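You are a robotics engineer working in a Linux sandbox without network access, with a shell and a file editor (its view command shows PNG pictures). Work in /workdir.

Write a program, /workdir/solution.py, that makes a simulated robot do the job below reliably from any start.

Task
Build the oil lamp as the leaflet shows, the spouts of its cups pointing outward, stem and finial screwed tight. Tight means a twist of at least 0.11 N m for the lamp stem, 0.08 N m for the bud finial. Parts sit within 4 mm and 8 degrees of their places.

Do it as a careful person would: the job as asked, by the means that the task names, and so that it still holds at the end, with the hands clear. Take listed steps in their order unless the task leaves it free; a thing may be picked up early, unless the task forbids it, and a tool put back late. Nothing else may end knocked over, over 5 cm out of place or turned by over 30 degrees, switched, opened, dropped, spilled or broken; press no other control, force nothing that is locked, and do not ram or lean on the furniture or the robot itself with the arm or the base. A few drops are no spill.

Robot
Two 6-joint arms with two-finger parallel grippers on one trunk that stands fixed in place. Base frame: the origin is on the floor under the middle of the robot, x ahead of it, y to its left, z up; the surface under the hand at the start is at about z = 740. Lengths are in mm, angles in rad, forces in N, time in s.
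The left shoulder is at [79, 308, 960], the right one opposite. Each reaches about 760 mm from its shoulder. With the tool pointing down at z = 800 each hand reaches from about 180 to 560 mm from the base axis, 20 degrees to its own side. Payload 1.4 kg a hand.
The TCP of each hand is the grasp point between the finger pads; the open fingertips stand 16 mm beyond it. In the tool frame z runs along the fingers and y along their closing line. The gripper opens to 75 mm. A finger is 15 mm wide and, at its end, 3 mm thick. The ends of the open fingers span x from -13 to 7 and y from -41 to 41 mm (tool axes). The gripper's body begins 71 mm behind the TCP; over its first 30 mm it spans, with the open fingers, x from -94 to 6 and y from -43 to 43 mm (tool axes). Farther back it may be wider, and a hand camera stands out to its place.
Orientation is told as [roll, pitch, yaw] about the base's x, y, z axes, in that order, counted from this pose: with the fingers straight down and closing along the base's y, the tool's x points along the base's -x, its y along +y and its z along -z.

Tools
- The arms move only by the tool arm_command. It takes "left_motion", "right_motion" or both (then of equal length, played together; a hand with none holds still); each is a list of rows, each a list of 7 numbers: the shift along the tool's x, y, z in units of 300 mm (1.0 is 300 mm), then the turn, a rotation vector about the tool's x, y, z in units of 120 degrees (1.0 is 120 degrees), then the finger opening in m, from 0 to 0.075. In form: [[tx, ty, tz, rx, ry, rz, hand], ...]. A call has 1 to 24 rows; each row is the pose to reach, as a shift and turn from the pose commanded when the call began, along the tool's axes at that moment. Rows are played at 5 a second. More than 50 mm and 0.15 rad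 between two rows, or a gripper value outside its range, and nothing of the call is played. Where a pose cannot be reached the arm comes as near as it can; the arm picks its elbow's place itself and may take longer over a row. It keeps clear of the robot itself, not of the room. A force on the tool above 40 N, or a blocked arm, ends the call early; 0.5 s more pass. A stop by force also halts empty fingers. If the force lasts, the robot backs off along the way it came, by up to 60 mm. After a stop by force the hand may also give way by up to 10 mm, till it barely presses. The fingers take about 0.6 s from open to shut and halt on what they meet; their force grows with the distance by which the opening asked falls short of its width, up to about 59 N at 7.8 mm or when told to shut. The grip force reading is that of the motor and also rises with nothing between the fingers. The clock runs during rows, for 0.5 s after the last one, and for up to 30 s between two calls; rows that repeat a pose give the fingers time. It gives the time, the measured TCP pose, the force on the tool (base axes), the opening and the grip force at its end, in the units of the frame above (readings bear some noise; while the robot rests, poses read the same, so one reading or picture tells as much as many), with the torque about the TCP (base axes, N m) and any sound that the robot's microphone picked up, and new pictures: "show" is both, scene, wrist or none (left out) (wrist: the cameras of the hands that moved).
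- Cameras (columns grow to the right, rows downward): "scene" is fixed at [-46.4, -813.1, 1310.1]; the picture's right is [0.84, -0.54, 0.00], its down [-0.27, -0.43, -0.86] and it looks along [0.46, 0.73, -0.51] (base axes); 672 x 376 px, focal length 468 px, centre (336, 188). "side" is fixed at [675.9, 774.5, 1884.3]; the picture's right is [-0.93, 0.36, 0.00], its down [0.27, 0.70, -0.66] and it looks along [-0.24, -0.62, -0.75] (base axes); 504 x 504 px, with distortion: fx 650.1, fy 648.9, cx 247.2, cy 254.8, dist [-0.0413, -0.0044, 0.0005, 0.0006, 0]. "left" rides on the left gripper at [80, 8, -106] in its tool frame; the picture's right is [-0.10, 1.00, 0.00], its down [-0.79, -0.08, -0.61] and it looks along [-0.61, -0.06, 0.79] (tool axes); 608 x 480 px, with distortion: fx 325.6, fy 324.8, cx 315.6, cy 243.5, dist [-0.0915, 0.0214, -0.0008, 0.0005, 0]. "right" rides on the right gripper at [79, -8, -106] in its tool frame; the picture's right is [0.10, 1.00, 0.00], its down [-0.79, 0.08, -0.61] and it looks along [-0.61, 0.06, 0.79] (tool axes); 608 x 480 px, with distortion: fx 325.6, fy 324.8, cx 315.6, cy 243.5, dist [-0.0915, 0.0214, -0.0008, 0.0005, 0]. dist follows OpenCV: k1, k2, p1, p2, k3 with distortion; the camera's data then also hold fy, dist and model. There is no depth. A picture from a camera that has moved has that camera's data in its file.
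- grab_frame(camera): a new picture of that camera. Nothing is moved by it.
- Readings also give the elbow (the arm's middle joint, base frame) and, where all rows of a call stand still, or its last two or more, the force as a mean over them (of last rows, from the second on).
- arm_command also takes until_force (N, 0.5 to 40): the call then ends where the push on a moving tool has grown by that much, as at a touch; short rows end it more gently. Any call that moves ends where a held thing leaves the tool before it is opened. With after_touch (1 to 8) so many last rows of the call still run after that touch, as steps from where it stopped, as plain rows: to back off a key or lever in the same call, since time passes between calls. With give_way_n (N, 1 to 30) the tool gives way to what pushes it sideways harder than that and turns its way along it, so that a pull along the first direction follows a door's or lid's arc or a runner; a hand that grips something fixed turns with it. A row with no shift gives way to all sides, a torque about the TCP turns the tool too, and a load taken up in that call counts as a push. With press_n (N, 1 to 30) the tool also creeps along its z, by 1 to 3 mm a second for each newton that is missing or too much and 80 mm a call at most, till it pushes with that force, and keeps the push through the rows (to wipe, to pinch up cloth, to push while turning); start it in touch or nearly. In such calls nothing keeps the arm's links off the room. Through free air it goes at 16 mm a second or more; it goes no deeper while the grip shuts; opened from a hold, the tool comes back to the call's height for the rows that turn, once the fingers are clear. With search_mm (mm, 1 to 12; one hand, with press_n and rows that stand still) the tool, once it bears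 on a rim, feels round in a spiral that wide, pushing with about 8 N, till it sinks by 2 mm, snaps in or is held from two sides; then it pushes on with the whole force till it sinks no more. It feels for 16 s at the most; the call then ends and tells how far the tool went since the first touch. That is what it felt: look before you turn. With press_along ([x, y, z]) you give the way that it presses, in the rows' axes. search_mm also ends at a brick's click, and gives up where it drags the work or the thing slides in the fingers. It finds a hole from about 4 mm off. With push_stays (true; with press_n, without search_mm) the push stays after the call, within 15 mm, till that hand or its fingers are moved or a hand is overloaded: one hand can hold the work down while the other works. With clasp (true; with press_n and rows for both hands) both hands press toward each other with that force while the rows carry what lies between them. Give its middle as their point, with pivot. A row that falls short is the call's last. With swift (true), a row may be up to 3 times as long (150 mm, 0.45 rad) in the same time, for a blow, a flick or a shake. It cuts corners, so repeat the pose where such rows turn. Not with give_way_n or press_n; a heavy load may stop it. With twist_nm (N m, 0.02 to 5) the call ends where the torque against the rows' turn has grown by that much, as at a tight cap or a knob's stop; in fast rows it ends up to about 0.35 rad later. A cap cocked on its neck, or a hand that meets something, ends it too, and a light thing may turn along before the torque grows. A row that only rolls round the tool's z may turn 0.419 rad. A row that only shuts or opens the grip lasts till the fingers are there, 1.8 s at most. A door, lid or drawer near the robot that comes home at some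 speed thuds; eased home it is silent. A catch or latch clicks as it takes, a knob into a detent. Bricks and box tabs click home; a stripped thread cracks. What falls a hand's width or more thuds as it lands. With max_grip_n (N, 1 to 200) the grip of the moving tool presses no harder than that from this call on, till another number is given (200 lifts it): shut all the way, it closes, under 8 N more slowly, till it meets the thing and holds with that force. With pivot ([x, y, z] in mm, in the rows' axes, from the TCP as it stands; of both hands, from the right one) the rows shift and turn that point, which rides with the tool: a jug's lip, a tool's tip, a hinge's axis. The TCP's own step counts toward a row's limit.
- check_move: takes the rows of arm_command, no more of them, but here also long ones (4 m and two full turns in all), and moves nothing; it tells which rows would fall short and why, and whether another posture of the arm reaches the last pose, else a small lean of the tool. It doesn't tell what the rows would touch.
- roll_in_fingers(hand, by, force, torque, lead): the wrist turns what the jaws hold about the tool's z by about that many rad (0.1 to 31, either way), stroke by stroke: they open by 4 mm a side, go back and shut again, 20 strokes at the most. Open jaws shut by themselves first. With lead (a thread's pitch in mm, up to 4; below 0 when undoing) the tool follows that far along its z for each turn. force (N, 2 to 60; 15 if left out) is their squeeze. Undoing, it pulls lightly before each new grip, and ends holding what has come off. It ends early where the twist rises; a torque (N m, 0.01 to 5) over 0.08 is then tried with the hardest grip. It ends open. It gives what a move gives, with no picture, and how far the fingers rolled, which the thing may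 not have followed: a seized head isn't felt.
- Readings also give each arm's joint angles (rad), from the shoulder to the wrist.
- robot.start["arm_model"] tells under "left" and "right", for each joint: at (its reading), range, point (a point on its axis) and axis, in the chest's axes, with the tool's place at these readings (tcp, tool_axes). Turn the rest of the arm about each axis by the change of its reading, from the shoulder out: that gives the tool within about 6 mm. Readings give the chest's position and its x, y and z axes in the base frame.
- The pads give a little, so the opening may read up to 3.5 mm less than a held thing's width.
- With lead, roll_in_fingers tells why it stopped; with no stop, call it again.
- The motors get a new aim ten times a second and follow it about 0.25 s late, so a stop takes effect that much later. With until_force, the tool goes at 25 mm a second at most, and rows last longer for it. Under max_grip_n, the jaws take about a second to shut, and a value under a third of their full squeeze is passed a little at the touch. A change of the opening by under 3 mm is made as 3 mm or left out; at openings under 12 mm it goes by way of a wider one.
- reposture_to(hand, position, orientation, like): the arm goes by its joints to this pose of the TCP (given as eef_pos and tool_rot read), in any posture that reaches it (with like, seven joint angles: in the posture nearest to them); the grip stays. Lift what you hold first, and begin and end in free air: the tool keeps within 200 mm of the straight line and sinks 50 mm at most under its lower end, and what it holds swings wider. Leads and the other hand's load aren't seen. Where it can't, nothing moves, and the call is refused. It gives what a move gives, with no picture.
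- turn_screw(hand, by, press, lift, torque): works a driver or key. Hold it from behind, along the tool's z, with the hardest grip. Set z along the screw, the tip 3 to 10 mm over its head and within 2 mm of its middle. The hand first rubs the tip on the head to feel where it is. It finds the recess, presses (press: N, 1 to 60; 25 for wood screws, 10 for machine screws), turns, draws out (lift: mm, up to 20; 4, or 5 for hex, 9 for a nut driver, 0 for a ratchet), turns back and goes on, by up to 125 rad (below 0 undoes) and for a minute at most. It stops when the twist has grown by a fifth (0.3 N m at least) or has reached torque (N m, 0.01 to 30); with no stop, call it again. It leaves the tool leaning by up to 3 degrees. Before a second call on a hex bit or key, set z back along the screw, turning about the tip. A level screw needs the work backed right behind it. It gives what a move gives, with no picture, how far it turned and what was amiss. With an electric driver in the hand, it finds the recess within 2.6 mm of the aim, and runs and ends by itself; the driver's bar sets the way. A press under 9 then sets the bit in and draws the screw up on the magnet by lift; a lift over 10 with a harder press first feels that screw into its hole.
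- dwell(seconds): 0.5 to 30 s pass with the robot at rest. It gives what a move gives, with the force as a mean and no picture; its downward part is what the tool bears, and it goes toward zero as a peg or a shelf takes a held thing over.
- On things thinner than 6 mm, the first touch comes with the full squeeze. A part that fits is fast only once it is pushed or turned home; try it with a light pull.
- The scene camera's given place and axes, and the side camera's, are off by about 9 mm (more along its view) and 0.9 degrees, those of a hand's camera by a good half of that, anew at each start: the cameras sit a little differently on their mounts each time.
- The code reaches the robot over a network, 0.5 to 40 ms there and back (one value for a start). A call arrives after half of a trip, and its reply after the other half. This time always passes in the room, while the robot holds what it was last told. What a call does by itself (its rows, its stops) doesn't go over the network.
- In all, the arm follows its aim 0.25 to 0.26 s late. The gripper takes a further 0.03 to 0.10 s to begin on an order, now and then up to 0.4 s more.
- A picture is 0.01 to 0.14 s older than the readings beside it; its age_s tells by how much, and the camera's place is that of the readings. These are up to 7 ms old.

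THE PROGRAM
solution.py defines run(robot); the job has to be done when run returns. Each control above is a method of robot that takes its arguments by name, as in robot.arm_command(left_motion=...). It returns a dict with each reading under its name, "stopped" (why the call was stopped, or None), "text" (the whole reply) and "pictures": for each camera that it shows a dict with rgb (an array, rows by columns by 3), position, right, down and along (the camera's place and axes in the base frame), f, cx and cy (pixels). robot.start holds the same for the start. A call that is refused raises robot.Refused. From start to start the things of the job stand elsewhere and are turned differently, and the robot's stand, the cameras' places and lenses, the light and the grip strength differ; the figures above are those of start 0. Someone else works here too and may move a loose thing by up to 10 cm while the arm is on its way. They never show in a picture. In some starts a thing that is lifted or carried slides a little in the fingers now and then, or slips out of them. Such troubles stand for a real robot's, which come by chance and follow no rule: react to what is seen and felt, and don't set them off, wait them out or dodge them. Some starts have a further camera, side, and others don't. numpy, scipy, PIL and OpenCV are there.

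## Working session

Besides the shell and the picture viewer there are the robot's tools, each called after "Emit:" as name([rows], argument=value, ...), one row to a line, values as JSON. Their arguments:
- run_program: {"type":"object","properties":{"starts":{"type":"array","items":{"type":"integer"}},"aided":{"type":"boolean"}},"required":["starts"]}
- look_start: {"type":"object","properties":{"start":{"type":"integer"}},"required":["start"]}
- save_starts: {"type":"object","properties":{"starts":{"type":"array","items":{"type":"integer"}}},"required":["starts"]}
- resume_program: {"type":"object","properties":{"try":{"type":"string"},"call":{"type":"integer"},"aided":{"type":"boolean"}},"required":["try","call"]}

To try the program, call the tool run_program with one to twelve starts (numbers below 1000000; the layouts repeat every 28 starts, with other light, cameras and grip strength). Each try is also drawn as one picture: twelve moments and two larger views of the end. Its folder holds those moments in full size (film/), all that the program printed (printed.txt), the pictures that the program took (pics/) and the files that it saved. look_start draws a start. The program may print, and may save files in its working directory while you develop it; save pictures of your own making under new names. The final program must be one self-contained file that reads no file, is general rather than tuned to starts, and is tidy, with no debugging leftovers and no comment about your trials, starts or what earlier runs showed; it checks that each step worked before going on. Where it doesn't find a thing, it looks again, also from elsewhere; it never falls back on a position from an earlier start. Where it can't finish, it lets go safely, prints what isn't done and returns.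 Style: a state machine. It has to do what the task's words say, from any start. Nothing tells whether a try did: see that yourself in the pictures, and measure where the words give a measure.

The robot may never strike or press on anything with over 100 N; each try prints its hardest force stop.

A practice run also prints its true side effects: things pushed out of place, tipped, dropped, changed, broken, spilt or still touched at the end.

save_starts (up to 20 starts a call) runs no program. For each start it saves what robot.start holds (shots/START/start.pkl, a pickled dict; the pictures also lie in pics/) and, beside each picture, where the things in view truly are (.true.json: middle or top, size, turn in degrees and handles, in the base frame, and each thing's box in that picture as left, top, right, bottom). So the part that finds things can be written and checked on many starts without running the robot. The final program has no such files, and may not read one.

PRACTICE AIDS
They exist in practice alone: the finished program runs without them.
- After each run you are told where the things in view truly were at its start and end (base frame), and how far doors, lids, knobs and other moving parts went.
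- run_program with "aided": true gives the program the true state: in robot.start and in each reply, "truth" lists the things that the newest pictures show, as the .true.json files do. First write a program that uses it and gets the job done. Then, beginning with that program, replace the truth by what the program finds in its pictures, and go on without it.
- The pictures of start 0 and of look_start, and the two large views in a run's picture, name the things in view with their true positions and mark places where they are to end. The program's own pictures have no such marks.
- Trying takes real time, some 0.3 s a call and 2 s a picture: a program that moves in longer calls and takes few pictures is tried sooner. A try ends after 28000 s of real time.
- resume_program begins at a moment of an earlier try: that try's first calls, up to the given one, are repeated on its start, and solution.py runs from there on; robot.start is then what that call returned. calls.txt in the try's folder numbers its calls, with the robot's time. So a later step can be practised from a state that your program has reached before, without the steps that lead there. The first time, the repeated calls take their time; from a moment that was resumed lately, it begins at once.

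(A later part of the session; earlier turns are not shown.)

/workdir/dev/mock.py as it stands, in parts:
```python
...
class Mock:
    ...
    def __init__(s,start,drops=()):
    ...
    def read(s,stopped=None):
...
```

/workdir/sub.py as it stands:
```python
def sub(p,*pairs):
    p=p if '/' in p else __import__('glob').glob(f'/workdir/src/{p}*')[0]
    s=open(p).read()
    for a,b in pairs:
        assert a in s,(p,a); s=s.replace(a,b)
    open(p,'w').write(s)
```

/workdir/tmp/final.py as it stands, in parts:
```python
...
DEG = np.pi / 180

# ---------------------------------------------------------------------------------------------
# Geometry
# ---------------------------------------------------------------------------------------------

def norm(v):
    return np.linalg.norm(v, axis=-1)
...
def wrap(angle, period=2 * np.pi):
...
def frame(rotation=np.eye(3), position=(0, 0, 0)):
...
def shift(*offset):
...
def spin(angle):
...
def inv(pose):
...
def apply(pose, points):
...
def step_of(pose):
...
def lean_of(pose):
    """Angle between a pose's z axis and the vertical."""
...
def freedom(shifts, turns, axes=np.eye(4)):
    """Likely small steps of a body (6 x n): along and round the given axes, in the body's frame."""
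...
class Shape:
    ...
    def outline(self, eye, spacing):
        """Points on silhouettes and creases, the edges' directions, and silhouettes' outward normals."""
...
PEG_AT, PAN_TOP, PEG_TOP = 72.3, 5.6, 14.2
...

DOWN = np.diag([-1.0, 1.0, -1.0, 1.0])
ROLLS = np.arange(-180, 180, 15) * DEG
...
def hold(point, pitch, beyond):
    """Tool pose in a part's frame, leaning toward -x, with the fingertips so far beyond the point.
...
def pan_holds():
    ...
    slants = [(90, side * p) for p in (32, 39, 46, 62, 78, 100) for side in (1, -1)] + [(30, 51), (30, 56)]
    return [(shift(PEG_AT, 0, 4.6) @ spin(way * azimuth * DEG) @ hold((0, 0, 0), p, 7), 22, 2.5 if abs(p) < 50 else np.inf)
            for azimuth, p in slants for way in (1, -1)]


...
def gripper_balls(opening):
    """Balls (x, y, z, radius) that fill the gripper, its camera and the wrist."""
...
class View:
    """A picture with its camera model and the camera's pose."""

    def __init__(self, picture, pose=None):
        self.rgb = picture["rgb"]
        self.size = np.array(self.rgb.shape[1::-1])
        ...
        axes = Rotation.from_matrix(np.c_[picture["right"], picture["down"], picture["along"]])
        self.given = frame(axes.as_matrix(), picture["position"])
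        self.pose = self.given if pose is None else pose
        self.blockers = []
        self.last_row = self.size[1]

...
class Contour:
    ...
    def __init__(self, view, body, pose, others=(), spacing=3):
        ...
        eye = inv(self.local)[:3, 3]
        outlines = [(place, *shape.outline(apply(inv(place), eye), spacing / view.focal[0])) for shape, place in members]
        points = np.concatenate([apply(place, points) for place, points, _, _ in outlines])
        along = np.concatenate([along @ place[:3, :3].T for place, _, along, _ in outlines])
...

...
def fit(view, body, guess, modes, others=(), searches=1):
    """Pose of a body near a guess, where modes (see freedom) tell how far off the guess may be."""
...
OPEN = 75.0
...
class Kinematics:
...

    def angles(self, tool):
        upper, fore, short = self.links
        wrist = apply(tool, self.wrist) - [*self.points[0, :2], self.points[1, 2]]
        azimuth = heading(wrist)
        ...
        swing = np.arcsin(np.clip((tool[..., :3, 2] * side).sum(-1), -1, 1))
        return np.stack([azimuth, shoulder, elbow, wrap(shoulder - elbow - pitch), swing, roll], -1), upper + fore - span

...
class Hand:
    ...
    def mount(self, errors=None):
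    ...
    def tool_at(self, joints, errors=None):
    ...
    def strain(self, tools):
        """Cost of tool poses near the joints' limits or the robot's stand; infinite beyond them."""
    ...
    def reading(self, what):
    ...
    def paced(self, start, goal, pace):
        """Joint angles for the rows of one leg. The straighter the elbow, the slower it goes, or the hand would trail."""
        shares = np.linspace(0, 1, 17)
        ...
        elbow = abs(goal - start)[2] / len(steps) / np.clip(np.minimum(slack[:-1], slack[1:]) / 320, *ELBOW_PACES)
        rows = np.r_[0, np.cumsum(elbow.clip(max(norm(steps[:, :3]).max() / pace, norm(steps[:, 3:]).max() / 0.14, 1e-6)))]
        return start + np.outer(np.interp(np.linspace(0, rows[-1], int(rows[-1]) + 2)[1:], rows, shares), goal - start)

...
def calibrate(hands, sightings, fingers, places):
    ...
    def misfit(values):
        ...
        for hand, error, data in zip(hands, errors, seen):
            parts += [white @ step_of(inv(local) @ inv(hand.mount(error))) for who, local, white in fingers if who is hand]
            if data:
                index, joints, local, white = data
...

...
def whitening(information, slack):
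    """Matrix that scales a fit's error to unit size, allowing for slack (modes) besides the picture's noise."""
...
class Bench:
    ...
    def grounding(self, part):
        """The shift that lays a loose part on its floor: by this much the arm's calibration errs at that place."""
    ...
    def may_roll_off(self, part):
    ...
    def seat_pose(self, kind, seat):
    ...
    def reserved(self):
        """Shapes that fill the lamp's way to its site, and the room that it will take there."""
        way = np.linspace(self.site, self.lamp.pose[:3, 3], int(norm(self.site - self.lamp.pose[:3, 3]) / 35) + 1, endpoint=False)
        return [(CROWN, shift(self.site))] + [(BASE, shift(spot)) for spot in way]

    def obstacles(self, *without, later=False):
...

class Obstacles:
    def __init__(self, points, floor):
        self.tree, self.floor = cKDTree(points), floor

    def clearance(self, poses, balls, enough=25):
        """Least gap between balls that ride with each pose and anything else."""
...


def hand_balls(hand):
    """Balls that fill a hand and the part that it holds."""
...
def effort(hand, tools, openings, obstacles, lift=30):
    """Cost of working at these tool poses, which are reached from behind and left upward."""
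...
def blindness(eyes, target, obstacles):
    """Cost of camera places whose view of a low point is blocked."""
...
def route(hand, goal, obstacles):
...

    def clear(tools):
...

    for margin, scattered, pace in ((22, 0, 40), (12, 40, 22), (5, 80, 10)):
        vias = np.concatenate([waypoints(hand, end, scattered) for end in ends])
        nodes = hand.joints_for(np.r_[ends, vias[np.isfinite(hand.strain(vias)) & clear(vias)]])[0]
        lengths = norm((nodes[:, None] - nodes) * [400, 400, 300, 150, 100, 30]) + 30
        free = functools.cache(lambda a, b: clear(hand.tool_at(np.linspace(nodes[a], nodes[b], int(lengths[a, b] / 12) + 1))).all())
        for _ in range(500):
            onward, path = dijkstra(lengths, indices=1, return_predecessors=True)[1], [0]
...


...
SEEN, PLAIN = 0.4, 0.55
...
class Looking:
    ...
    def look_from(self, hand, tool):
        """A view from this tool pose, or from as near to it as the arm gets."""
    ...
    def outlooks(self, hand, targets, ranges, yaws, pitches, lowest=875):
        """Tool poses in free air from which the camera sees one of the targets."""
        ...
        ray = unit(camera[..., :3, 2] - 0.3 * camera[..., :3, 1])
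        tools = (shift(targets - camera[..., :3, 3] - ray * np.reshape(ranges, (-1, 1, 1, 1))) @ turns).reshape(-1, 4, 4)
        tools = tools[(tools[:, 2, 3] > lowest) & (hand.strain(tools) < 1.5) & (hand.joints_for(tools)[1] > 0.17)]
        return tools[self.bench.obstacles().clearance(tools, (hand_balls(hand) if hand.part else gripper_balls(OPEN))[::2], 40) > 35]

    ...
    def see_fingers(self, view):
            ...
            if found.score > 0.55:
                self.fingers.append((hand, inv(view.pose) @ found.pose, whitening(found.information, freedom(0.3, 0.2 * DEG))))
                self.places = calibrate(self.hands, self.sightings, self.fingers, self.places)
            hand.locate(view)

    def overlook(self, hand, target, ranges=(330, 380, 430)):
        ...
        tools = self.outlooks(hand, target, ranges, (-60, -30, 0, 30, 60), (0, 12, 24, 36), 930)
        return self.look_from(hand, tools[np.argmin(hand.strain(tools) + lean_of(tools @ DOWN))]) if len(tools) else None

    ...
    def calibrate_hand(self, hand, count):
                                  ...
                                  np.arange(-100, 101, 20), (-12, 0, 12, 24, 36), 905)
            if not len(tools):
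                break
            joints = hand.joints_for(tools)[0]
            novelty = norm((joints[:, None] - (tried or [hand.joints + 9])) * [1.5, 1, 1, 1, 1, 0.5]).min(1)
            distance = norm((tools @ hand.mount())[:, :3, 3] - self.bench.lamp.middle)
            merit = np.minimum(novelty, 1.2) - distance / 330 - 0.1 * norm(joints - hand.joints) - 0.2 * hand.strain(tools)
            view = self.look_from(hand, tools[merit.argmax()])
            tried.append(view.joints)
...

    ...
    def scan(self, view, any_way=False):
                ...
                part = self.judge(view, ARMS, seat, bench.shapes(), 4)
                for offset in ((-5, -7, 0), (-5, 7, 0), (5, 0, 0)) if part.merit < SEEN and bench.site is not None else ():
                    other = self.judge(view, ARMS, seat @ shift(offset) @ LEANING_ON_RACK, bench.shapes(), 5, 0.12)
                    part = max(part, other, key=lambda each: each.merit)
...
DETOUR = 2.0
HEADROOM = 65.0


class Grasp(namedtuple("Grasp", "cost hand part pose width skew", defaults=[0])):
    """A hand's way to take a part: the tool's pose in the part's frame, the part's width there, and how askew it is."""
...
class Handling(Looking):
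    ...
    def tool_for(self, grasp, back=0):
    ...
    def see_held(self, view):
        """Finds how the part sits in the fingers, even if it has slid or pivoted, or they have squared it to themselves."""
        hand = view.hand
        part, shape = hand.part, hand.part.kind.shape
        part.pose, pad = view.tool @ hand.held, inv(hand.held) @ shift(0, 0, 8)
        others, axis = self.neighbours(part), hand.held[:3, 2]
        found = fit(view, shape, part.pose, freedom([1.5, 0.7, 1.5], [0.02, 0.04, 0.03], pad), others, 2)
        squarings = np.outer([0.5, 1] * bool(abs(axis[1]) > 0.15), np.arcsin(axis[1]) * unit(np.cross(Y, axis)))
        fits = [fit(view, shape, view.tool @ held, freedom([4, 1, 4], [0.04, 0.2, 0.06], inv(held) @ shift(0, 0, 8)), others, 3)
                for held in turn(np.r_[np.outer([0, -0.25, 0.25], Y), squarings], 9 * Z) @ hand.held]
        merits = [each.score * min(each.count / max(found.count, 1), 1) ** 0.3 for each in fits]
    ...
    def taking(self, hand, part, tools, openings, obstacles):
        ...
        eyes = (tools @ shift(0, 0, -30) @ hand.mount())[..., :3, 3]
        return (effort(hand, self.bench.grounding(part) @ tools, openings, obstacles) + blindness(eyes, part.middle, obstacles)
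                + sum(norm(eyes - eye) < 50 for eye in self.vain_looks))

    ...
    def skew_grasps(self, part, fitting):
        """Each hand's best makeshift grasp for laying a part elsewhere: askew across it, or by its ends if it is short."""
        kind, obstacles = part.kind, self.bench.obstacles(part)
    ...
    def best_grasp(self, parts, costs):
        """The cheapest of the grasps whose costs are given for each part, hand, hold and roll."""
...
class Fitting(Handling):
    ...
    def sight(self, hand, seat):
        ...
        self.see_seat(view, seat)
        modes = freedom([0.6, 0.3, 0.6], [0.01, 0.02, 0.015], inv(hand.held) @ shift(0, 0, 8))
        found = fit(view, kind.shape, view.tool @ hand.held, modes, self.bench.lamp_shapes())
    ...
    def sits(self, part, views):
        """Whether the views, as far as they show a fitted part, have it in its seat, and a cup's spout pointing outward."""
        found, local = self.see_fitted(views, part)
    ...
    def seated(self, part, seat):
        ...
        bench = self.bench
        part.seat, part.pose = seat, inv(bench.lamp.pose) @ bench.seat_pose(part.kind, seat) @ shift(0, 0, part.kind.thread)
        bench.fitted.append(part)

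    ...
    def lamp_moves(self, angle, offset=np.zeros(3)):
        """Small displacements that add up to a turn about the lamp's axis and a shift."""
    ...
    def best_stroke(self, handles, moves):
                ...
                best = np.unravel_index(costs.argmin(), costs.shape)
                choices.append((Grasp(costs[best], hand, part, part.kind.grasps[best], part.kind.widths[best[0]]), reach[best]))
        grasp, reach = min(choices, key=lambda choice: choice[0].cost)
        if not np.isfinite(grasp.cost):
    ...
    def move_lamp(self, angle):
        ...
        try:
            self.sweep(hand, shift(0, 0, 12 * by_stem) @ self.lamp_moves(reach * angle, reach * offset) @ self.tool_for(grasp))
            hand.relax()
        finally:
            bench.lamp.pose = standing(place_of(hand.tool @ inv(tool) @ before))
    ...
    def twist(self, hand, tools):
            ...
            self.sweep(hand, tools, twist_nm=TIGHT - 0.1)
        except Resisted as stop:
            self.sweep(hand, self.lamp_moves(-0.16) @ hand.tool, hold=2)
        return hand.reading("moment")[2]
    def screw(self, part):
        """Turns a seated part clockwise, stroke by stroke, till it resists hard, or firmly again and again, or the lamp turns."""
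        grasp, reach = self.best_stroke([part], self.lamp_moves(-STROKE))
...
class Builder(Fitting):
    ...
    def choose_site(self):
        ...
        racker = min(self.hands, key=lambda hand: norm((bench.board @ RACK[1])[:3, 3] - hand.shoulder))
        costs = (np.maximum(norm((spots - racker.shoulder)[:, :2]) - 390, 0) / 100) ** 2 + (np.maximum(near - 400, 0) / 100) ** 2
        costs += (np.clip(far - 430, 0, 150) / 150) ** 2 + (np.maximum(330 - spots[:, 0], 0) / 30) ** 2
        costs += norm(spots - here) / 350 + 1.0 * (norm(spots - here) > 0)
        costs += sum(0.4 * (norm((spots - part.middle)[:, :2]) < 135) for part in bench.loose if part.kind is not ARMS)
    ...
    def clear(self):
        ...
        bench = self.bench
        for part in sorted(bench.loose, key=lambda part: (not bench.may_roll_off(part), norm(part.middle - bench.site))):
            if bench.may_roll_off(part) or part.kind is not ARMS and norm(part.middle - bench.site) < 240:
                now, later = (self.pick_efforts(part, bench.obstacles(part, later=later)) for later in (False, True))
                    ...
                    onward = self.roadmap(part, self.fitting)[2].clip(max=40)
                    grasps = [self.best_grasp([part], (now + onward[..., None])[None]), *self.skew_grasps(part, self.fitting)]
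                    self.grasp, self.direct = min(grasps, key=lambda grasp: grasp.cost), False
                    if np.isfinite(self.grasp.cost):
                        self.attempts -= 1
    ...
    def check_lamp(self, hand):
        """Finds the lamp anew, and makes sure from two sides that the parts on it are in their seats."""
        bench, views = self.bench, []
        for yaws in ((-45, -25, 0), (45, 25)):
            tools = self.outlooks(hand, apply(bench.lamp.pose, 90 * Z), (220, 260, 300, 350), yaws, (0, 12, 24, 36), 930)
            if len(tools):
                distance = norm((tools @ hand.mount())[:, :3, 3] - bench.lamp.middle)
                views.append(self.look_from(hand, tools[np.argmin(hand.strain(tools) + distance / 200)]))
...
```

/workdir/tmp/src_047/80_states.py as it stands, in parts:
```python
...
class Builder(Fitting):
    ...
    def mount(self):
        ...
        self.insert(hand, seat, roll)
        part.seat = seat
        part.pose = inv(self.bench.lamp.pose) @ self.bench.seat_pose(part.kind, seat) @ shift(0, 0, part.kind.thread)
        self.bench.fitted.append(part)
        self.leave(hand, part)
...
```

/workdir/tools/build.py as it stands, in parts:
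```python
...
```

```bash
cd /workdir && python - <<'E'
from sub import sub
sub('27',
('''    return [(shift(PEG_AT, 0, 4.6) @ spin(way * azimuth * DEG) @ hold((0, 0, 0), p, 7), 22, 2.5 if abs(p) < 50 else np.inf)
            for azimuth, p in slants for way in (1, -1)]''',
'''    return [(shift(PEG_AT, 0, 4.6) @ spin(way * azimuth * DEG) @ hold((0, 0, 0), p, 7), 22,
             2.5 if abs(p) < 50 else np.inf) for azimuth, p in slants for way in (1, -1)]'''),
('DOWN = np.diag([-1.0, 1.0, -1.0, 1.0])','''# ---------------------------------------------------------------------------------------------
# How each kind of part lies, is held and is seated
# ---------------------------------------------------------------------------------------------

DOWN = np.diag([-1.0, 1.0, -1.0, 1.0])'''))
sub('30',
('''        outlines = [(place, *shape.outline(apply(inv(place), eye), spacing / view.focal[0])) for shape, place in members]''',
'''        outlines = [(place, *shape.outline(apply(inv(place), eye), spacing / view.focal[0]))
                    for shape, place in members]'''),
('''    def __init__(self, picture, pose=None):
''','''    def __init__(self, picture):
'''),
('''        self.given = frame(axes.as_matrix(), picture["position"])
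        self.pose = self.given if pose is None else pose
        self.blockers = []
''','''        self.pose = self.given = frame(axes.as_matrix(), picture["position"])
        self.hand = self.joints = self.tool = self.opening = None
        self.blockers = []
'''))
sub('40',
('''        return np.stack([azimuth, shoulder, elbow, wrap(shoulder - elbow - pitch), swing, roll], -1), upper + fore - span''',
'''        angles = np.stack([azimuth, shoulder, elbow, wrap(shoulder - elbow - pitch), swing, roll], -1)
        return angles, upper + fore - span'''),
('''    def angles(self, tool):
''','''    def angles(self, tool):
        """The links' angles for a tool pose, and how much farther the arm could stretch."""
'''),
('''"""Joint angles for the rows of one leg. The straighter the elbow, the slower it goes, or the hand would trail."""''',
'''"""Joint angles for the rows of one leg. The straighter the elbow, the slower it goes, lest the hand trail."""'''),
('''        rows = np.r_[0, np.cumsum(elbow.clip(max(norm(steps[:, :3]).max() / pace, norm(steps[:, 3:]).max() / 0.14, 1e-6)))]
''','''        least = max(norm(steps[:, :3]).max() / pace, norm(steps[:, 3:]).max() / 0.14, 1e-6)
        rows = np.r_[0, np.cumsum(elbow.clip(least))]
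'''),
('''            parts += [white @ step_of(inv(local) @ inv(hand.mount(error))) for who, local, white in fingers if who is hand]''',
'''            parts += [white @ step_of(inv(local) @ inv(hand.mount(error)))
                      for who, local, white in fingers if who is hand]'''))
sub('50',
('''        way = np.linspace(self.site, self.lamp.pose[:3, 3], int(norm(self.site - self.lamp.pose[:3, 3]) / 35) + 1, endpoint=False)
''','''        here = self.lamp.pose[:3, 3]
        way = np.linspace(self.site, here, int(norm(self.site - here) / 35) + 1, endpoint=False)
'''),
('''    for margin, scattered, pace in ((22, 0, 40), (12, 40, 22), (5, 80, 10)):
''','''    def clear_between(a, b):
        return clear(hand.tool_at(np.linspace(nodes[a], nodes[b], int(lengths[a, b] / 12) + 1))).all()

    for margin, scattered, pace in ((22, 0, 40), (12, 40, 22), (5, 80, 10)):
'''),
('''        free = functools.cache(lambda a, b: clear(hand.tool_at(np.linspace(nodes[a], nodes[b], int(lengths[a, b] / 12) + 1))).all())
''','''        free = functools.cache(clear_between)
'''),
('''class Obstacles:
''','''class Obstacles:
    """Points on the things that a hand has to keep off, and the level of the floor under them."""

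'''))
sub('55',
('''        tools = (shift(targets - camera[..., :3, 3] - ray * np.reshape(ranges, (-1, 1, 1, 1))) @ turns).reshape(-1, 4, 4)
''','''        eyes = targets - ray * np.reshape(ranges, (-1, 1, 1, 1))
        tools = (shift(eyes - camera[..., :3, 3]) @ turns).reshape(-1, 4, 4)
'''),
('''        return tools[self.bench.obstacles().clearance(tools, (hand_balls(hand) if hand.part else gripper_balls(OPEN))[::2], 40) > 35]''',
'''        balls = hand_balls(hand) if hand.part else gripper_balls(OPEN)
        return tools[self.bench.obstacles().clearance(tools, balls[::2], 40) > 35]'''),
('''                self.fingers.append((hand, inv(view.pose) @ found.pose, whitening(found.information, freedom(0.3, 0.2 * DEG))))
''','''                white = whitening(found.information, freedom(0.3, 0.2 * DEG))
                self.fingers.append((hand, inv(view.pose) @ found.pose, white))
'''),
('''        return self.look_from(hand, tools[np.argmin(hand.strain(tools) + lean_of(tools @ DOWN))]) if len(tools) else None''',
'''        if not len(tools):
            return None
        return self.look_from(hand, tools[np.argmin(hand.strain(tools) + lean_of(tools @ DOWN))])'''),
('''            merit = np.minimum(novelty, 1.2) - distance / 330 - 0.1 * norm(joints - hand.joints) - 0.2 * hand.strain(tools)
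            view = self.look_from(hand, tools[merit.argmax()])''',
'''            bother = distance / 330 + 0.1 * norm(joints - hand.joints) + 0.2 * hand.strain(tools)
            view = self.look_from(hand, tools[np.argmax(np.minimum(novelty, 1.2) - bother)])'''),
('''                for offset in ((-5, -7, 0), (-5, 7, 0), (5, 0, 0)) if part.merit < SEEN and bench.site is not None else ():
''','''                may_lean = part.merit < SEEN and bench.site is not None
                for offset in ((-5, -7, 0), (-5, 7, 0), (5, 0, 0)) if may_lean else ():
'''))
sub('60',
('''"""Finds how the part sits in the fingers, even if it has slid or pivoted, or they have squared it to themselves."""''',
'''"""Finds how the part sits in the fingers, even if it has slid, pivoted or been squared by them."""'''),
('''        fits = [fit(view, shape, view.tool @ held, freedom([4, 1, 4], [0.04, 0.2, 0.06], inv(held) @ shift(0, 0, 8)), others, 3)
''','''        fits = [fit(view, shape, view.tool @ held, freedom([4, 1, 4], [0.04, 0.2, 0.06], inv(held) @ PADS), others, 3)
'''),
('''        part.pose, pad = view.tool @ hand.held, inv(hand.held) @ shift(0, 0, 8)
''','''        part.pose, pad = view.tool @ hand.held, inv(hand.held) @ PADS
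'''),
('''HEADROOM = 65.0
''','''HEADROOM = 65.0
PADS = shift(0, 0, 8)
'''),
('''        return (effort(hand, self.bench.grounding(part) @ tools, openings, obstacles) + blindness(eyes, part.middle, obstacles)
                + sum(norm(eyes - eye) < 50 for eye in self.vain_looks))''',
'''        return (effort(hand, self.bench.grounding(part) @ tools, openings, obstacles)
                + blindness(eyes, part.middle, obstacles) + sum(norm(eyes - eye) < 50 for eye in self.vain_looks))'''),
('''"""Each hand's best makeshift grasp for laying a part elsewhere: askew across it, or by its ends if it is short."""''',
'''"""Each hand's best makeshift grasp for laying a part elsewhere: askew across it, or a short one by its ends."""'''.replace("or a short one by its ends","or by its ends")))
sub('70',
('''inv(hand.held) @ shift(0, 0, 8))''','''inv(hand.held) @ PADS)'''),
('''"""Whether the views, as far as they show a fitted part, have it in its seat, and a cup's spout pointing outward."""''',
'''"""Whether the views, as far as they show a fitted part, have it in its seat, a cup with its spout outward."""'''),
('''        part.seat, part.pose = seat, inv(bench.lamp.pose) @ bench.seat_pose(part.kind, seat) @ shift(0, 0, part.kind.thread)
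''','''        part.seat = seat
        part.pose = inv(bench.lamp.pose) @ bench.seat_pose(part.kind, seat) @ shift(0, 0, part.kind.thread)
'''),
('''                choices.append((Grasp(costs[best], hand, part, part.kind.grasps[best], part.kind.widths[best[0]]), reach[best]))
''','''                grasp = Grasp(costs[best], hand, part, part.kind.grasps[best], part.kind.widths[best[0]])
                choices.append((grasp, reach[best]))
'''),
('''        try:
            self.sweep(hand, shift(0, 0, 12 * by_stem) @ self.lamp_moves(reach * angle, reach * offset) @ self.tool_for(grasp))
''','''        moves = shift(0, 0, 12 * by_stem) @ self.lamp_moves(reach * angle, reach * offset)
        try:
            self.sweep(hand, moves @ self.tool_for(grasp))
'''),
('''"""Turns a seated part clockwise, stroke by stroke, till it resists hard, or firmly again and again, or the lamp turns."""''',
'''"""Turns a seated part clockwise, stroke by stroke, till it is down and resists, or turns the lamp with it."""'''),
('''        except Resisted as stop:
            note("resisted", None, [], str(stop), hand.reading("moment"))  #DEV''','''        except Resisted:
            note("resisted", None, [], hand.reading("moment"))  #DEV'''))
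sub('80',
('''        costs = (np.maximum(norm((spots - racker.shoulder)[:, :2]) - 390, 0) / 100) ** 2 + (np.maximum(near - 400, 0) / 100) ** 2
''','''        costs = (np.maximum(norm((spots - racker.shoulder)[:, :2]) - 390, 0) / 100) ** 2
        costs += (np.maximum(near - 400, 0) / 100) ** 2
'''),
('''        for part in sorted(bench.loose, key=lambda part: (not bench.may_roll_off(part), norm(part.middle - bench.site))):
''','''        urgency = {part: (not bench.may_roll_off(part), norm(part.middle - bench.site)) for part in bench.loose}
        for part in sorted(bench.loose, key=urgency.get):
'''),
('''                    grasps = [self.best_grasp([part], (now + onward[..., None])[None]), *self.skew_grasps(part, self.fitting)]
''','''                    grasps = [self.best_grasp([part], (now + onward[..., None])[None]),
                              *self.skew_grasps(part, self.fitting)]
'''),
('''        bench, views = self.bench, []
        for yaws in ((-45, -25, 0), (45, 25)):
            tools = self.outlooks(hand, apply(bench.lamp.pose, 90 * Z), (220, 260, 300, 350), yaws, (0, 12, 24, 36), 930)
''','''        bench, views = self.bench, []
        for yaws in ((-45, -25, 0), (45, 25)):
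            target = apply(bench.lamp.pose, 90 * Z)
            tools = self.outlooks(hand, target, (220, 260, 300, 350), yaws, (0, 12, 24, 36), 930)
'''))
import re
for f in ('dev/ex.py','dev/mock.py','dev/mock2.py'):
    s=open(f).read()
    print(f,re.findall(r'View\([^;]*;',s))
E
python tools/build.py; python tools/lint.py; head -8 dev/mock.py | cut -c1-200; head -5 dev/ex.py; head -5 dev/dv.py
```

```text
dev/ex.py ["View(d['pic'],d['pose']);", "View({**d['pic'],'rgb':cv2.imdecode(d['pic']['jpg'],1)},d['pose']);"]
dev/mock.py ['View(pic,shift(0,0,1)@DOWN);']
dev/mock2.py ['View(pic,shift(0,0,1)@DOWN);']
undefined? misfit fingers
undefined? misfit places
undefined? misfit hands
undefined? misfit seen
undefined? clear balls
undefined? clear hand
undefined? clear ends
undefined? clear margin
undefined? clear at_ends
undefined? clear obstacles
undefined? clear_between nodes
undefined? clear_between lengths
undefined? clear_between hand
undefined? clear_between clear
"kinematic stand-in for the robot: shakes out code and planning errors"
from ex import *
import truth,copy
time.sleep=lambda s:None
KEY={'lamp arm':ARMS,'oil cup':CUPS,'locking collar':COLLARS,'top dish':DISHES,'lamp stem':STEMS,'bud finial':FINIALS}
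BASEAT={5:(525,-100),18:(425,0)}
class Refused(Exception): pass
class Mock:
"helpers for aided experiments"
from dv import *
def P(p,yaw=0,tilt=0,az=None):
    az=yaw if az is None else az
    return shift(p)@turn(-tilt*DEG*toward(np.array((az+90)*DEG)))@spin(yaw*DEG)@DOWN
import sys,pickle,inspect,os,time,json
sys.path.insert(0,'/workdir/tools')
from lamp import *
np.set_printoptions(precision=2,suppress=True,linewidth=200)
COL=[(255,255,0),(0,255,0),(255,0,255),(255,80,0),(0,160,255)]
```

View /workdir/start0/pics/000_side.png

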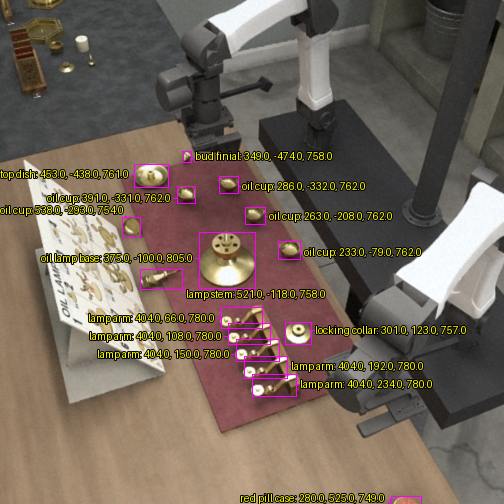

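```bash
cd /workdir && python - <<'E'
s=open('dev/dv.py').read()
s=s.replace("np.set_printoptions(precision=2,suppress=True,linewidth=200)\n","np.set_printoptions(precision=2,suppress=True,linewidth=200)\ndef PView(pic,pose):\n    v=View(pic); v.pose=pose; return v\n",1)
open('dev/dv.py','w').write(s)
for f in ('dev/ex.py','dev/mock.py','dev/mock2.py'):
    s=open(f).read(); s=s.replace("v=View(","v=PView("); open(f,'w').write(s)
E
grep -n "View(" tools/*.py tmp/settle.py | cut -c1-120; python tools/nv.py 055_start268 1 1 0,0,608,400 273 && echo ok
```

```text
ok
```

Emit:
run_program(starts=[282,285,287,290,293,296,299,305])

```text
start 282: the program ran to its end; ended at 1858 s after 1431 calls; force stops 0; side effects: none; picture: runs/056_start282/film.png
truly, at the start (base frame, mm): lamp arm middle [454.0, 334.0, 780.0], turned 0.0 degrees; oil cup middle [270.0, -129.0, 762.0], turned 12.0 degrees; lamp arm middle [454.0, 292.0, 780.0], turned 0.0 degrees; oil cup middle [283.0, -387.0, 753.0], turned -146.0 degrees; lamp arm middle [454.0, 250.0, 780.0], turned 0.0 degrees; oil cup middle [502.0, -251.0, 762.0], turned 6.0 degrees; lamp arm middle [454.0, 208.0, 780.0], turned 0.0 degrees; oil cup middle [280.0, 55.0, 762.0], turned 37.0 degrees; lamp arm middle [454.0, 166.0, 780.0], turned 0.0 degrees; oil cup middle [499.0, -154.0, 762.0], turned -102.0 degrees; locking collar middle [580.0, 107.0, 756.0], turned -139.0 degrees; top dish middle [537.0, -363.0, 761.0], turned 11.0 degrees; lamp stem middle [544.0, 204.0, 761.0], turned 82.0 degrees; bud finial middle [406.0, -159.0, 760.0], turned 78.0 degrees; oil lamp base middle [425.0, 0.0, 805.0], turned -90.0 degrees; red pill case middle [330.0, 625.0, 749.0], turned 90.0 degrees
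truly, at the end (base frame, mm): lamp arm middle [385.0, 48.0, 821.0], turned 143.0 degrees; oil cup middle [354.0, 71.0, 844.0], turned 143.0 degrees; lamp arm middle [451.0, 69.0, 821.0], turned 71.0 degrees; oil cup middle [463.0, 105.0, 844.0], turned 71.0 degrees; lamp arm middle [491.0, 12.0, 821.0], turned -1.0 degrees; oil cup middle [352.0, -42.0, 844.0], turned -145.0 degrees; lamp arm middle [449.0, -43.0, 821.0], turned -73.0 degrees; oil cup middle [528.0, 12.0, 844.0], turned -1.0 degrees; lamp arm middle [384.0, -21.0, 821.0], turned -145.0 degrees; oil cup middle [460.0, -80.0, 844.0], turned -73.0 degrees; locking collar middle [432.0, 13.0, 844.0], turned 28.0 degrees; top dish middle [431.0, 13.0, 920.0], turned 22.0 degrees; lamp stem middle [432.0, 13.0, 897.0], turned -71.0 degrees; bud finial middle [432.0, 13.0, 954.0], turned 112.0 degrees; brass paperweight middle [420.0, 625.0, 748.0], turned 100.0 degrees; green trinket case middle [520.0, 660.0, 748.0], turned -96.0 degrees
truly, parts that move: brown mailer right front ear turns from 90 (shut) to 0 (open) degrees: -0 at the start, -0 to -0 on the way, -0 at the end; brown mailer right inner wall turns from 90 (shut) to 0 (open) degrees: 0 at the start, 0 to 0 on the way, 0 at the end

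start 285: the program ran to its end; ended at 1581 s after 1026 calls; force stops 0; side effects: none; picture: runs/056_start285/film.png
truly, at the start (base frame, mm): lamp arm middle [554.0, 234.0, 780.0], turned 0.0 degrees; oil cup middle [468.0, -495.0, 753.0], turned 175.0 degrees; lamp arm middle [554.0, 192.0, 780.0], turned 0.0 degrees; oil cup middle [658.0, -259.0, 762.0], turned 45.0 degrees; lamp arm middle [554.0, 150.0, 780.0], turned 0.0 degrees; oil cup middle [542.0, -437.0, 762.0], turned -168.0 degrees; lamp arm middle [554.0, 108.0, 780.0], turned 0.0 degrees; oil cup middle [559.0, -208.0, 762.0], turned 131.0 degrees; lamp arm middle [554.0, 66.0, 780.0], turned 0.0 degrees; oil cup middle [557.0, -295.0, 762.0], turned 124.0 degrees; locking collar middle [435.0, 197.0, 757.0], turned 163.0 degrees; top dish middle [661.0, -88.0, 761.0], turned -168.0 degrees; lamp stem middle [464.0, -236.0, 760.0], turned 47.0 degrees; bud finial middle [386.0, -483.0, 753.0], turned -29.0 degrees; red pill case middle [430.0, 525.0, 749.0], turned 90.0 degrees; oil lamp base middle [525.0, -100.0, 805.0], turned -90.0 degrees
truly, at the end (base frame, mm): lamp arm middle [445.0, 11.0, 821.0], turned 70.0 degrees; oil cup middle [344.0, -99.0, 844.0], turned -146.0 degrees; lamp arm middle [379.0, -8.0, 821.0], turned 142.0 degrees; oil cup middle [521.0, -48.0, 844.0], turned -2.0 degrees; lamp arm middle [376.0, -77.0, 821.0], turned -146.0 degrees; oil cup middle [349.0, 15.0, 844.0], turned 142.0 degrees; lamp arm middle [441.0, -101.0, 821.0], turned -74.0 degrees; oil cup middle [458.0, 46.0, 844.0], turned 70.0 degrees; lamp arm middle [484.0, -47.0, 821.0], turned -2.0 degrees; oil cup middle [451.0, -138.0, 844.0], turned -74.0 degrees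; locking collar middle [425.0, -44.0, 844.0], turned 148.0 degrees; top dish middle [424.0, -44.0, 920.0], turned -164.0 degrees; lamp stem middle [425.0, -44.0, 897.0], turned 135.0 degrees; bud finial middle [425.0, -44.0, 954.0], turned 146.0 degrees; red pill case middle [430.0, 525.0, 749.0], turned 90.0 degrees; brown mailer right front ear middle [396.0, 675.0, 741.0], turned to -0.0 degrees (shut 90.0, open 0.0)
truly, parts that move: brown mailer right front ear turns from 90 (shut) to 0 (open) degrees: -0 at the start, -0 to -0 on the way, -0 at the end

start 287: the program ran to its end; ended at 1524 s after 941 calls; force stops 0; side effects: none; picture: runs/056_start287/film.png
truly, at the start (base frame, mm): lamp arm middle [454.0, 334.0, 780.0], turned 0.0 degrees; oil cup middle [424.0, -111.0, 762.0], turned -179.0 degrees; lamp arm middle [454.0, 292.0, 780.0], turned 0.0 degrees; oil cup middle [306.0, 4.0, 762.0], turned 115.0 degrees; lamp arm middle [454.0, 250.0, 780.0], turned 0.0 degrees; oil cup middle [320.0, -194.0, 762.0], turned 16.0 degrees; lamp arm middle [454.0, 208.0, 780.0], turned 0.0 degrees; oil cup middle [595.0, -175.0, 757.0], turned -98.0 degrees; lamp arm middle [454.0, 166.0, 780.0], turned 0.0 degrees; oil cup middle [384.0, -314.0, 762.0], turned -172.0 degrees; locking collar middle [593.0, 129.0, 753.0], turned -69.0 degrees; top dish middle [552.0, -333.0, 761.0], turned 17.0 degrees; lamp stem middle [303.0, 243.0, 760.0], turned 103.0 degrees; bud finial middle [522.0, 116.0, 760.0], turned -98.0 degrees; oil lamp base middle [425.0, 0.0, 805.0], turned -90.0 degrees; red felt board middle [415.0, 0.0, 762.0], turned -90.0 degrees
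truly, at the end (base frame, mm): lamp arm middle [382.0, -15.0, 821.0], turned -57.0 degrees; oil cup middle [402.0, -46.0, 844.0], turned -57.0 degrees; lamp arm middle [312.0, -11.0, 821.0], turned -129.0 degrees; oil cup middle [354.0, 132.0, 844.0], turned 88.0 degrees; lamp arm middle [294.0, 56.0, 821.0], turned 159.0 degrees; oil cup middle [289.0, -41.0, 844.0], turned -129.0 degrees; lamp arm middle [352.0, 94.0, 821.0], turned 87.0 degrees; oil cup middle [443.0, 60.0, 844.0], turned 15.0 degrees; lamp arm middle [407.0, 50.0, 821.0], turned 15.0 degrees; oil cup middle [259.0, 69.0, 844.0], turned 159.0 degrees; locking collar middle [350.0, 34.0, 844.0], turned -168.0 degrees; top dish middle [349.0, 35.0, 920.0], turned 158.0 degrees; lamp stem middle [350.0, 35.0, 897.0], turned 5.0 degrees; bud finial middle [350.0, 35.0, 954.0], turned 9.0 degrees; red pill case middle [330.0, 625.0, 749.0], turned 90.0 degrees; brass paperweight middle [420.0, 625.0, 748.0], turned 100.0 degrees

start 290: the program ran to its end; ended at 1704 s after 1190 calls; force stops 0; side effects: none; picture: runs/056_start290/film.png
truly, at the start (base frame, mm): lamp arm middle [504.0, 284.0, 780.0], turned 0.0 degrees; oil cup middle [313.0, -19.0, 762.0], turned -145.0 degrees; lamp arm middle [504.0, 242.0, 780.0], turned 0.0 degrees; oil cup middle [322.0, -148.0, 762.0], turned -23.0 degrees; lamp arm middle [504.0, 200.0, 780.0], turned 0.0 degrees; oil cup middle [432.0, -166.0, 762.0], turned -129.0 degrees; lamp arm middle [504.0, 158.0, 780.0], turned 0.0 degrees; oil cup middle [641.0, -137.0, 753.0], turned -152.0 degrees; lamp arm middle [504.0, 116.0, 780.0], turned 0.0 degrees; oil cup middle [359.0, -331.0, 762.0], turned 126.0 degrees; locking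 collar middle [329.0, 92.0, 757.0], turned -2.0 degrees; top dish middle [581.0, -300.0, 761.0], turned -97.0 degrees; lamp stem middle [424.0, 215.0, 761.0], turned 82.0 degrees; bud finial middle [623.0, -33.0, 760.0], turned 94.0 degrees; oil lamp base middle [475.0, -50.0, 805.0], turned -90.0 degrees; red pill case middle [380.0, 575.0, 749.0], turned 90.0 degrees
truly, at the end (base frame, mm): lamp arm middle [393.0, -62.0, 821.0], turned -79.0 degrees; oil cup middle [297.0, -50.0, 844.0], turned -151.0 degrees; lamp arm middle [339.0, 37.0, 821.0], turned 137.0 degrees; oil cup middle [311.0, 63.0, 844.0], turned 137.0 degrees; lamp arm middle [330.0, -32.0, 821.0], turned -151.0 degrees; oil cup middle [400.0, -99.0, 844.0], turned -79.0 degrees; lamp arm middle [440.0, -11.0, 821.0], turned -7.0 degrees; oil cup middle [423.0, 84.0, 844.0], turned 65.0 degrees; lamp arm middle [407.0, 50.0, 821.0], turned 65.0 degrees; oil cup middle [478.0, -16.0, 844.0], turned -8.0 degrees; locking collar middle [381.0, -4.0, 844.0], turned -93.0 degrees; top dish middle [381.0, -4.0, 920.0], turned -107.0 degrees; lamp stem middle [382.0, -4.0, 897.0], turned 116.0 degrees; bud finial middle [382.0, -4.0, 954.0], turned 148.0 degrees; red pill case middle [380.0, 575.0, 749.0], turned 90.0 degrees; brown mailer right front ear middle [346.0, 725.0, 741.0], turned to -0.0 degrees (shut 90.0, open 0.0)
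truly, parts that move: brown mailer right front ear turns from 90 (shut) to 0 (open) degrees: -0 at the start, -0 to -0 on the way, -0 at the end

start 293: the program ran to its end; ended at 1401 s after 851 calls; force stops 0; side effects: none; picture: runs/056_start293/film.png
truly, at the start (base frame, mm): lamp arm middle [454.0, 284.0, 780.0], turned 0.0 degrees; oil cup middle [560.0, -28.0, 762.0], turned -106.0 degrees; lamp arm middle [454.0, 242.0, 780.0], turned 0.0 degrees; oil cup middle [296.0, -119.0, 762.0], turned -154.0 degrees; lamp arm middle [454.0, 200.0, 780.0], turned 0.0 degrees; oil cup middle [284.0, -290.0, 762.0], turned 109.0 degrees; lamp arm middle [454.0, 158.0, 780.0], turned 0.0 degrees; oil cup middle [555.0, -104.0, 762.0], turned -70.0 degrees; lamp arm middle [454.0, 116.0, 780.0], turned 0.0 degrees; oil cup middle [599.0, -260.0, 753.0], turned 110.0 degrees; locking collar middle [337.0, 212.0, 757.0], turned -53.0 degrees; top dish middle [512.0, -407.0, 761.0], turned 39.0 degrees; lamp stem middle [408.0, -157.0, 760.0], turned -44.0 degrees; bud finial middle [564.0, -177.0, 760.0], turned 66.0 degrees; oil lamp base middle [425.0, -50.0, 805.0], turned -90.0 degrees; red pill case middle [330.0, 575.0, 749.0], turned 90.0 degrees
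truly, at the end (base frame, mm): lamp arm middle [273.0, -18.0, 821.0], turned -167.0 degrees; oil cup middle [419.0, -43.0, 844.0], turned -23.0 degrees; lamp arm middle [385.0, -28.0, 821.0], turned -23.0 degrees; oil cup middle [236.0, -27.0, 844.0], turned -166.0 degrees; lamp arm middle [300.0, 46.0, 821.0], turned 121.0 degrees; oil cup middle [394.0, 68.0, 844.0], turned 49.0 degrees; lamp arm middle [370.0, 40.0, 821.0], turned 49.0 degrees; oil cup middle [322.0, -102.0, 844.0], turned -95.0 degrees; lamp arm middle [325.0, -64.0, 821.0], turned -95.0 degrees; oil cup middle [281.0, 78.0, 844.0], turned 120.0 degrees; locking collar middle [330.0, -5.0, 844.0], turned -137.0 degrees; top dish middle [330.0, -4.0, 920.0], turned 72.0 degrees; lamp stem middle [331.0, -5.0, 897.0], turned -180.0 degrees; bud finial middle [331.0, -5.0, 954.0], turned 110.0 degrees; red pill case middle [330.0, 575.0, 749.0], turned 90.0 degrees; brass paperweight middle [420.0, 575.0, 748.0], turned 100.0 degrees
truly, parts that move: brown mailer right front ear turns from 90 (shut) to 0 (open) degrees: -0 at the start, -0 to -0 on the way, -0 at the end

start 296: the program ran to its end; ended at 1349 s after 875 calls; force stops 0; side effects: none; picture: runs/056_start296/film.png
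truly, at the start (base frame, mm): lamp arm middle [504.0, 234.0, 780.0], turned 0.0 degrees; oil cup middle [479.0, -237.0, 762.0], turned 78.0 degrees; lamp arm middle [504.0, 192.0, 780.0], turned 0.0 degrees; oil cup middle [549.0, -344.0, 762.0], turned -35.0 degrees; lamp arm middle [504.0, 150.0, 780.0], turned 0.0 degrees; oil cup middle [416.0, -221.0, 762.0], turned 83.0 degrees; lamp arm middle [504.0, 108.0, 780.0], turned 0.0 degrees; oil cup middle [650.0, -376.0, 753.0], turned 89.0 degrees; lamp arm middle [504.0, 66.0, 780.0], turned 0.0 degrees; oil cup middle [341.0, -340.0, 762.0], turned 71.0 degrees; locking collar middle [331.0, -60.0, 757.0], turned -123.0 degrees; top dish middle [630.0, -246.0, 760.0], turned -102.0 degrees; lamp stem middle [357.0, -158.0, 760.0], turned 12.0 degrees; bud finial middle [609.0, -452.0, 760.0], turned -66.0 degrees; red pill case middle [380.0, 525.0, 749.0], turned 90.0 degrees; oil lamp base middle [475.0, -100.0, 805.0], turned -90.0 degrees
truly, at the end (base frame, mm): lamp arm middle [428.0, -58.0, 821.0], turned -1.0 degrees; oil cup middle [291.0, 2.0, 844.0], turned 143.0 degrees; lamp arm middle [320.0, -90.0, 821.0], turned -145.0 degrees; oil cup middle [465.0, -59.0, 844.0], turned -2.0 degrees; lamp arm middle [386.0, -113.0, 821.0], turned -73.0 degrees; oil cup middle [401.0, 35.0, 844.0], turned 70.0 degrees; lamp arm middle [388.0, -1.0, 821.0], turned 71.0 degrees; oil cup middle [289.0, -112.0, 844.0], turned -145.0 degrees; lamp arm middle [322.0, -21.0, 821.0], turned 143.0 degrees; oil cup middle [397.0, -150.0, 844.0], turned -74.0 degrees; locking collar middle [368.0, -57.0, 844.0], turned 151.0 degrees; top dish middle [368.0, -57.0, 920.0], turned -69.0 degrees; lamp stem middle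 [369.0, -57.0, 897.0], turned -118.0 degrees; bud finial middle [369.0, -57.0, 954.0], turned 135.0 degrees; red pill case middle [380.0, 525.0, 749.0], turned 90.0 degrees; brown mailer right front ear middle [346.0, 675.0, 741.0], turned to -0.0 degrees (shut 90.0, open 0.0)
truly, parts that move: brown mailer right front ear turns from 90 (shut) to 0 (open) degrees: -0 at the start, -0 to -0 on the way, -0 at the end

start 299: the program ran to its end; ended at 529 s after 416 calls; force stops 1, the hardest at 40 N; side effects: none; picture: runs/056_start299/film.png
truly, at the start (base frame, mm): lamp arm middle [699.0, -156.0, 780.0], turned -45.0 degrees; oil cup middle [171.0, -662.0, 754.0], turned -59.0 degrees; lamp arm middle [669.0, -185.0, 780.0], turned -45.0 degrees; oil cup middle [487.0, -475.0, 762.0], turned -136.0 degrees; lamp arm middle [639.0, -215.0, 780.0], turned -45.0 degrees; oil cup middle [94.0, -529.0, 762.0], turned -154.0 degrees; lamp arm middle [610.0, -245.0, 780.0], turned -45.0 degrees; oil cup middle [223.0, -408.0, 762.0], turned -139.0 degrees; lamp arm middle [580.0, -274.0, 780.0], turned -45.0 degrees; oil cup middle [277.0, -309.0, 762.0], turned -53.0 degrees; locking collar middle [571.0, -65.0, 757.0], turned 12.0 degrees; top dish middle [287.0, -618.0, 761.0], turned -145.0 degrees; lamp stem middle [555.0, -499.0, 754.0], turned -15.0 degrees; bud finial middle [232.0, -692.0, 758.0], turned -121.0 degrees; oil lamp base middle [442.0, -371.0, 805.0], turned -135.0 degrees; red felt board middle [435.0, -364.0, 762.0], turned -135.0 degrees
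truly, at the end (base frame, mm): lamp arm middle [699.0, -156.0, 780.0], turned -45.0 degrees; oil cup middle [171.0, -662.0, 754.0], turned -59.0 degrees; lamp arm middle [384.0, -385.0, 823.0], turned -175.0 degrees; oil cup middle [516.0, -166.0, 762.0], turned -165.0 degrees; lamp arm middle [430.0, -437.0, 821.0], turned -103.0 degrees; oil cup middle [94.0, -529.0, 762.0], turned -154.0 degrees; lamp arm middle [494.0, -409.0, 821.0], turned -31.0 degrees; oil cup middle [223.0, -408.0, 762.0], turned -139.0 degrees; lamp arm middle [487.0, -340.0, 821.0], turned 41.0 degrees; oil cup middle [277.0, -309.0, 762.0], turned -53.0 degrees; locking collar middle [571.0, -65.0, 757.0], turned 13.0 degrees; top dish middle [287.0, -618.0, 761.0], turned -145.0 degrees; lamp stem middle [212.0, -506.0, 761.0], turned 85.0 degrees; bud finial middle [236.0, -694.0, 758.0], turned -86.0 degrees; oil lamp base middle [443.0, -379.0, 805.0], turned -121.0 degrees; red felt board middle [435.0, -364.0, 762.0], turned -135.0 degrees

start 305: the program ran to its end; ended at 1343 s after 861 calls; force stops 0; side effects: none; picture: runs/056_start305/film.png
truly, at the start (base frame, mm): lamp arm middle [454.0, 234.0, 780.0], turned 0.0 degrees; oil cup middle [364.0, -376.0, 762.0], turned -49.0 degrees; lamp arm middle [454.0, 192.0, 780.0], turned 0.0 degrees; oil cup middle [469.0, -271.0, 762.0], turned -140.0 degrees; lamp arm middle [454.0, 150.0, 780.0], turned 0.0 degrees; oil cup middle [416.0, -461.0, 762.0], turned -1.0 degrees; lamp arm middle [454.0, 108.0, 780.0], turned 0.0 degrees; oil cup middle [267.0, -104.0, 762.0], turned -122.0 degrees; lamp arm middle [454.0, 66.0, 780.0], turned 0.0 degrees; oil cup middle [277.0, -486.0, 753.0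], turned -91.0 degrees; locking collar middle [294.0, 92.0, 757.0], turned -147.0 degrees; top dish middle [519.0, -485.0, 757.0], turned 54.0 degrees; lamp stem middle [335.0, -255.0, 760.0], turned 126.0 degrees; bud finial middle [249.0, -197.0, 758.0], turned -173.0 degrees; red pill case middle [330.0, 525.0, 749.0], turned 90.0 degrees; brass paperweight middle [420.0, 525.0, 748.0], turned 100.0 degrees
truly, at the end (base frame, mm): lamp arm middle [388.0, -49.0, 821.0], turned -6.0 degrees; oil cup middle [426.0, -53.0, 844.0], turned -6.0 degrees; lamp arm middle [279.0, -73.0, 821.0], turned -150.0 degrees; oil cup middle [246.0, -92.0, 844.0], turned -149.0 degrees; lamp arm middle [285.0, -4.0, 821.0], turned 138.0 degrees; oil cup middle [368.0, 45.0, 844.0], turned 66.0 degrees; lamp arm middle [342.0, -101.0, 821.0], turned -78.0 degrees; oil cup middle [350.0, -138.0, 844.0], turned -78.0 degrees; lamp arm middle [353.0, 11.0, 821.0], turned 66.0 degrees; oil cup middle [257.0, 21.0, 844.0], turned 138.0 degrees; locking collar middle [330.0, -43.0, 844.0], turned -154.0 degrees; top dish middle [329.0, -44.0, 920.0], turned 165.0 degrees; lamp stem middle [330.0, -43.0, 897.0], turned -90.0 degrees; bud finial middle [330.0, -43.0, 954.0], turned 128.0 degrees; red pill case middle [330.0, 525.0, 749.0], turned 90.0 degrees; brown mailer right inner wall middle [380.0, 603.0, 741.0], turned to 0.0 degrees (shut 90.0, open 0.0)
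truly, parts that move: brown mailer right front ear turns from 90 (shut) to 0 (open) degrees: -0 at the start, -0 to -0 on the way, -0 at the end; brown mailer right inner wall turns from 90 (shut) to 0 (open) degrees: 0 at the start, 0 to 0 on the way, 0 at the end
```

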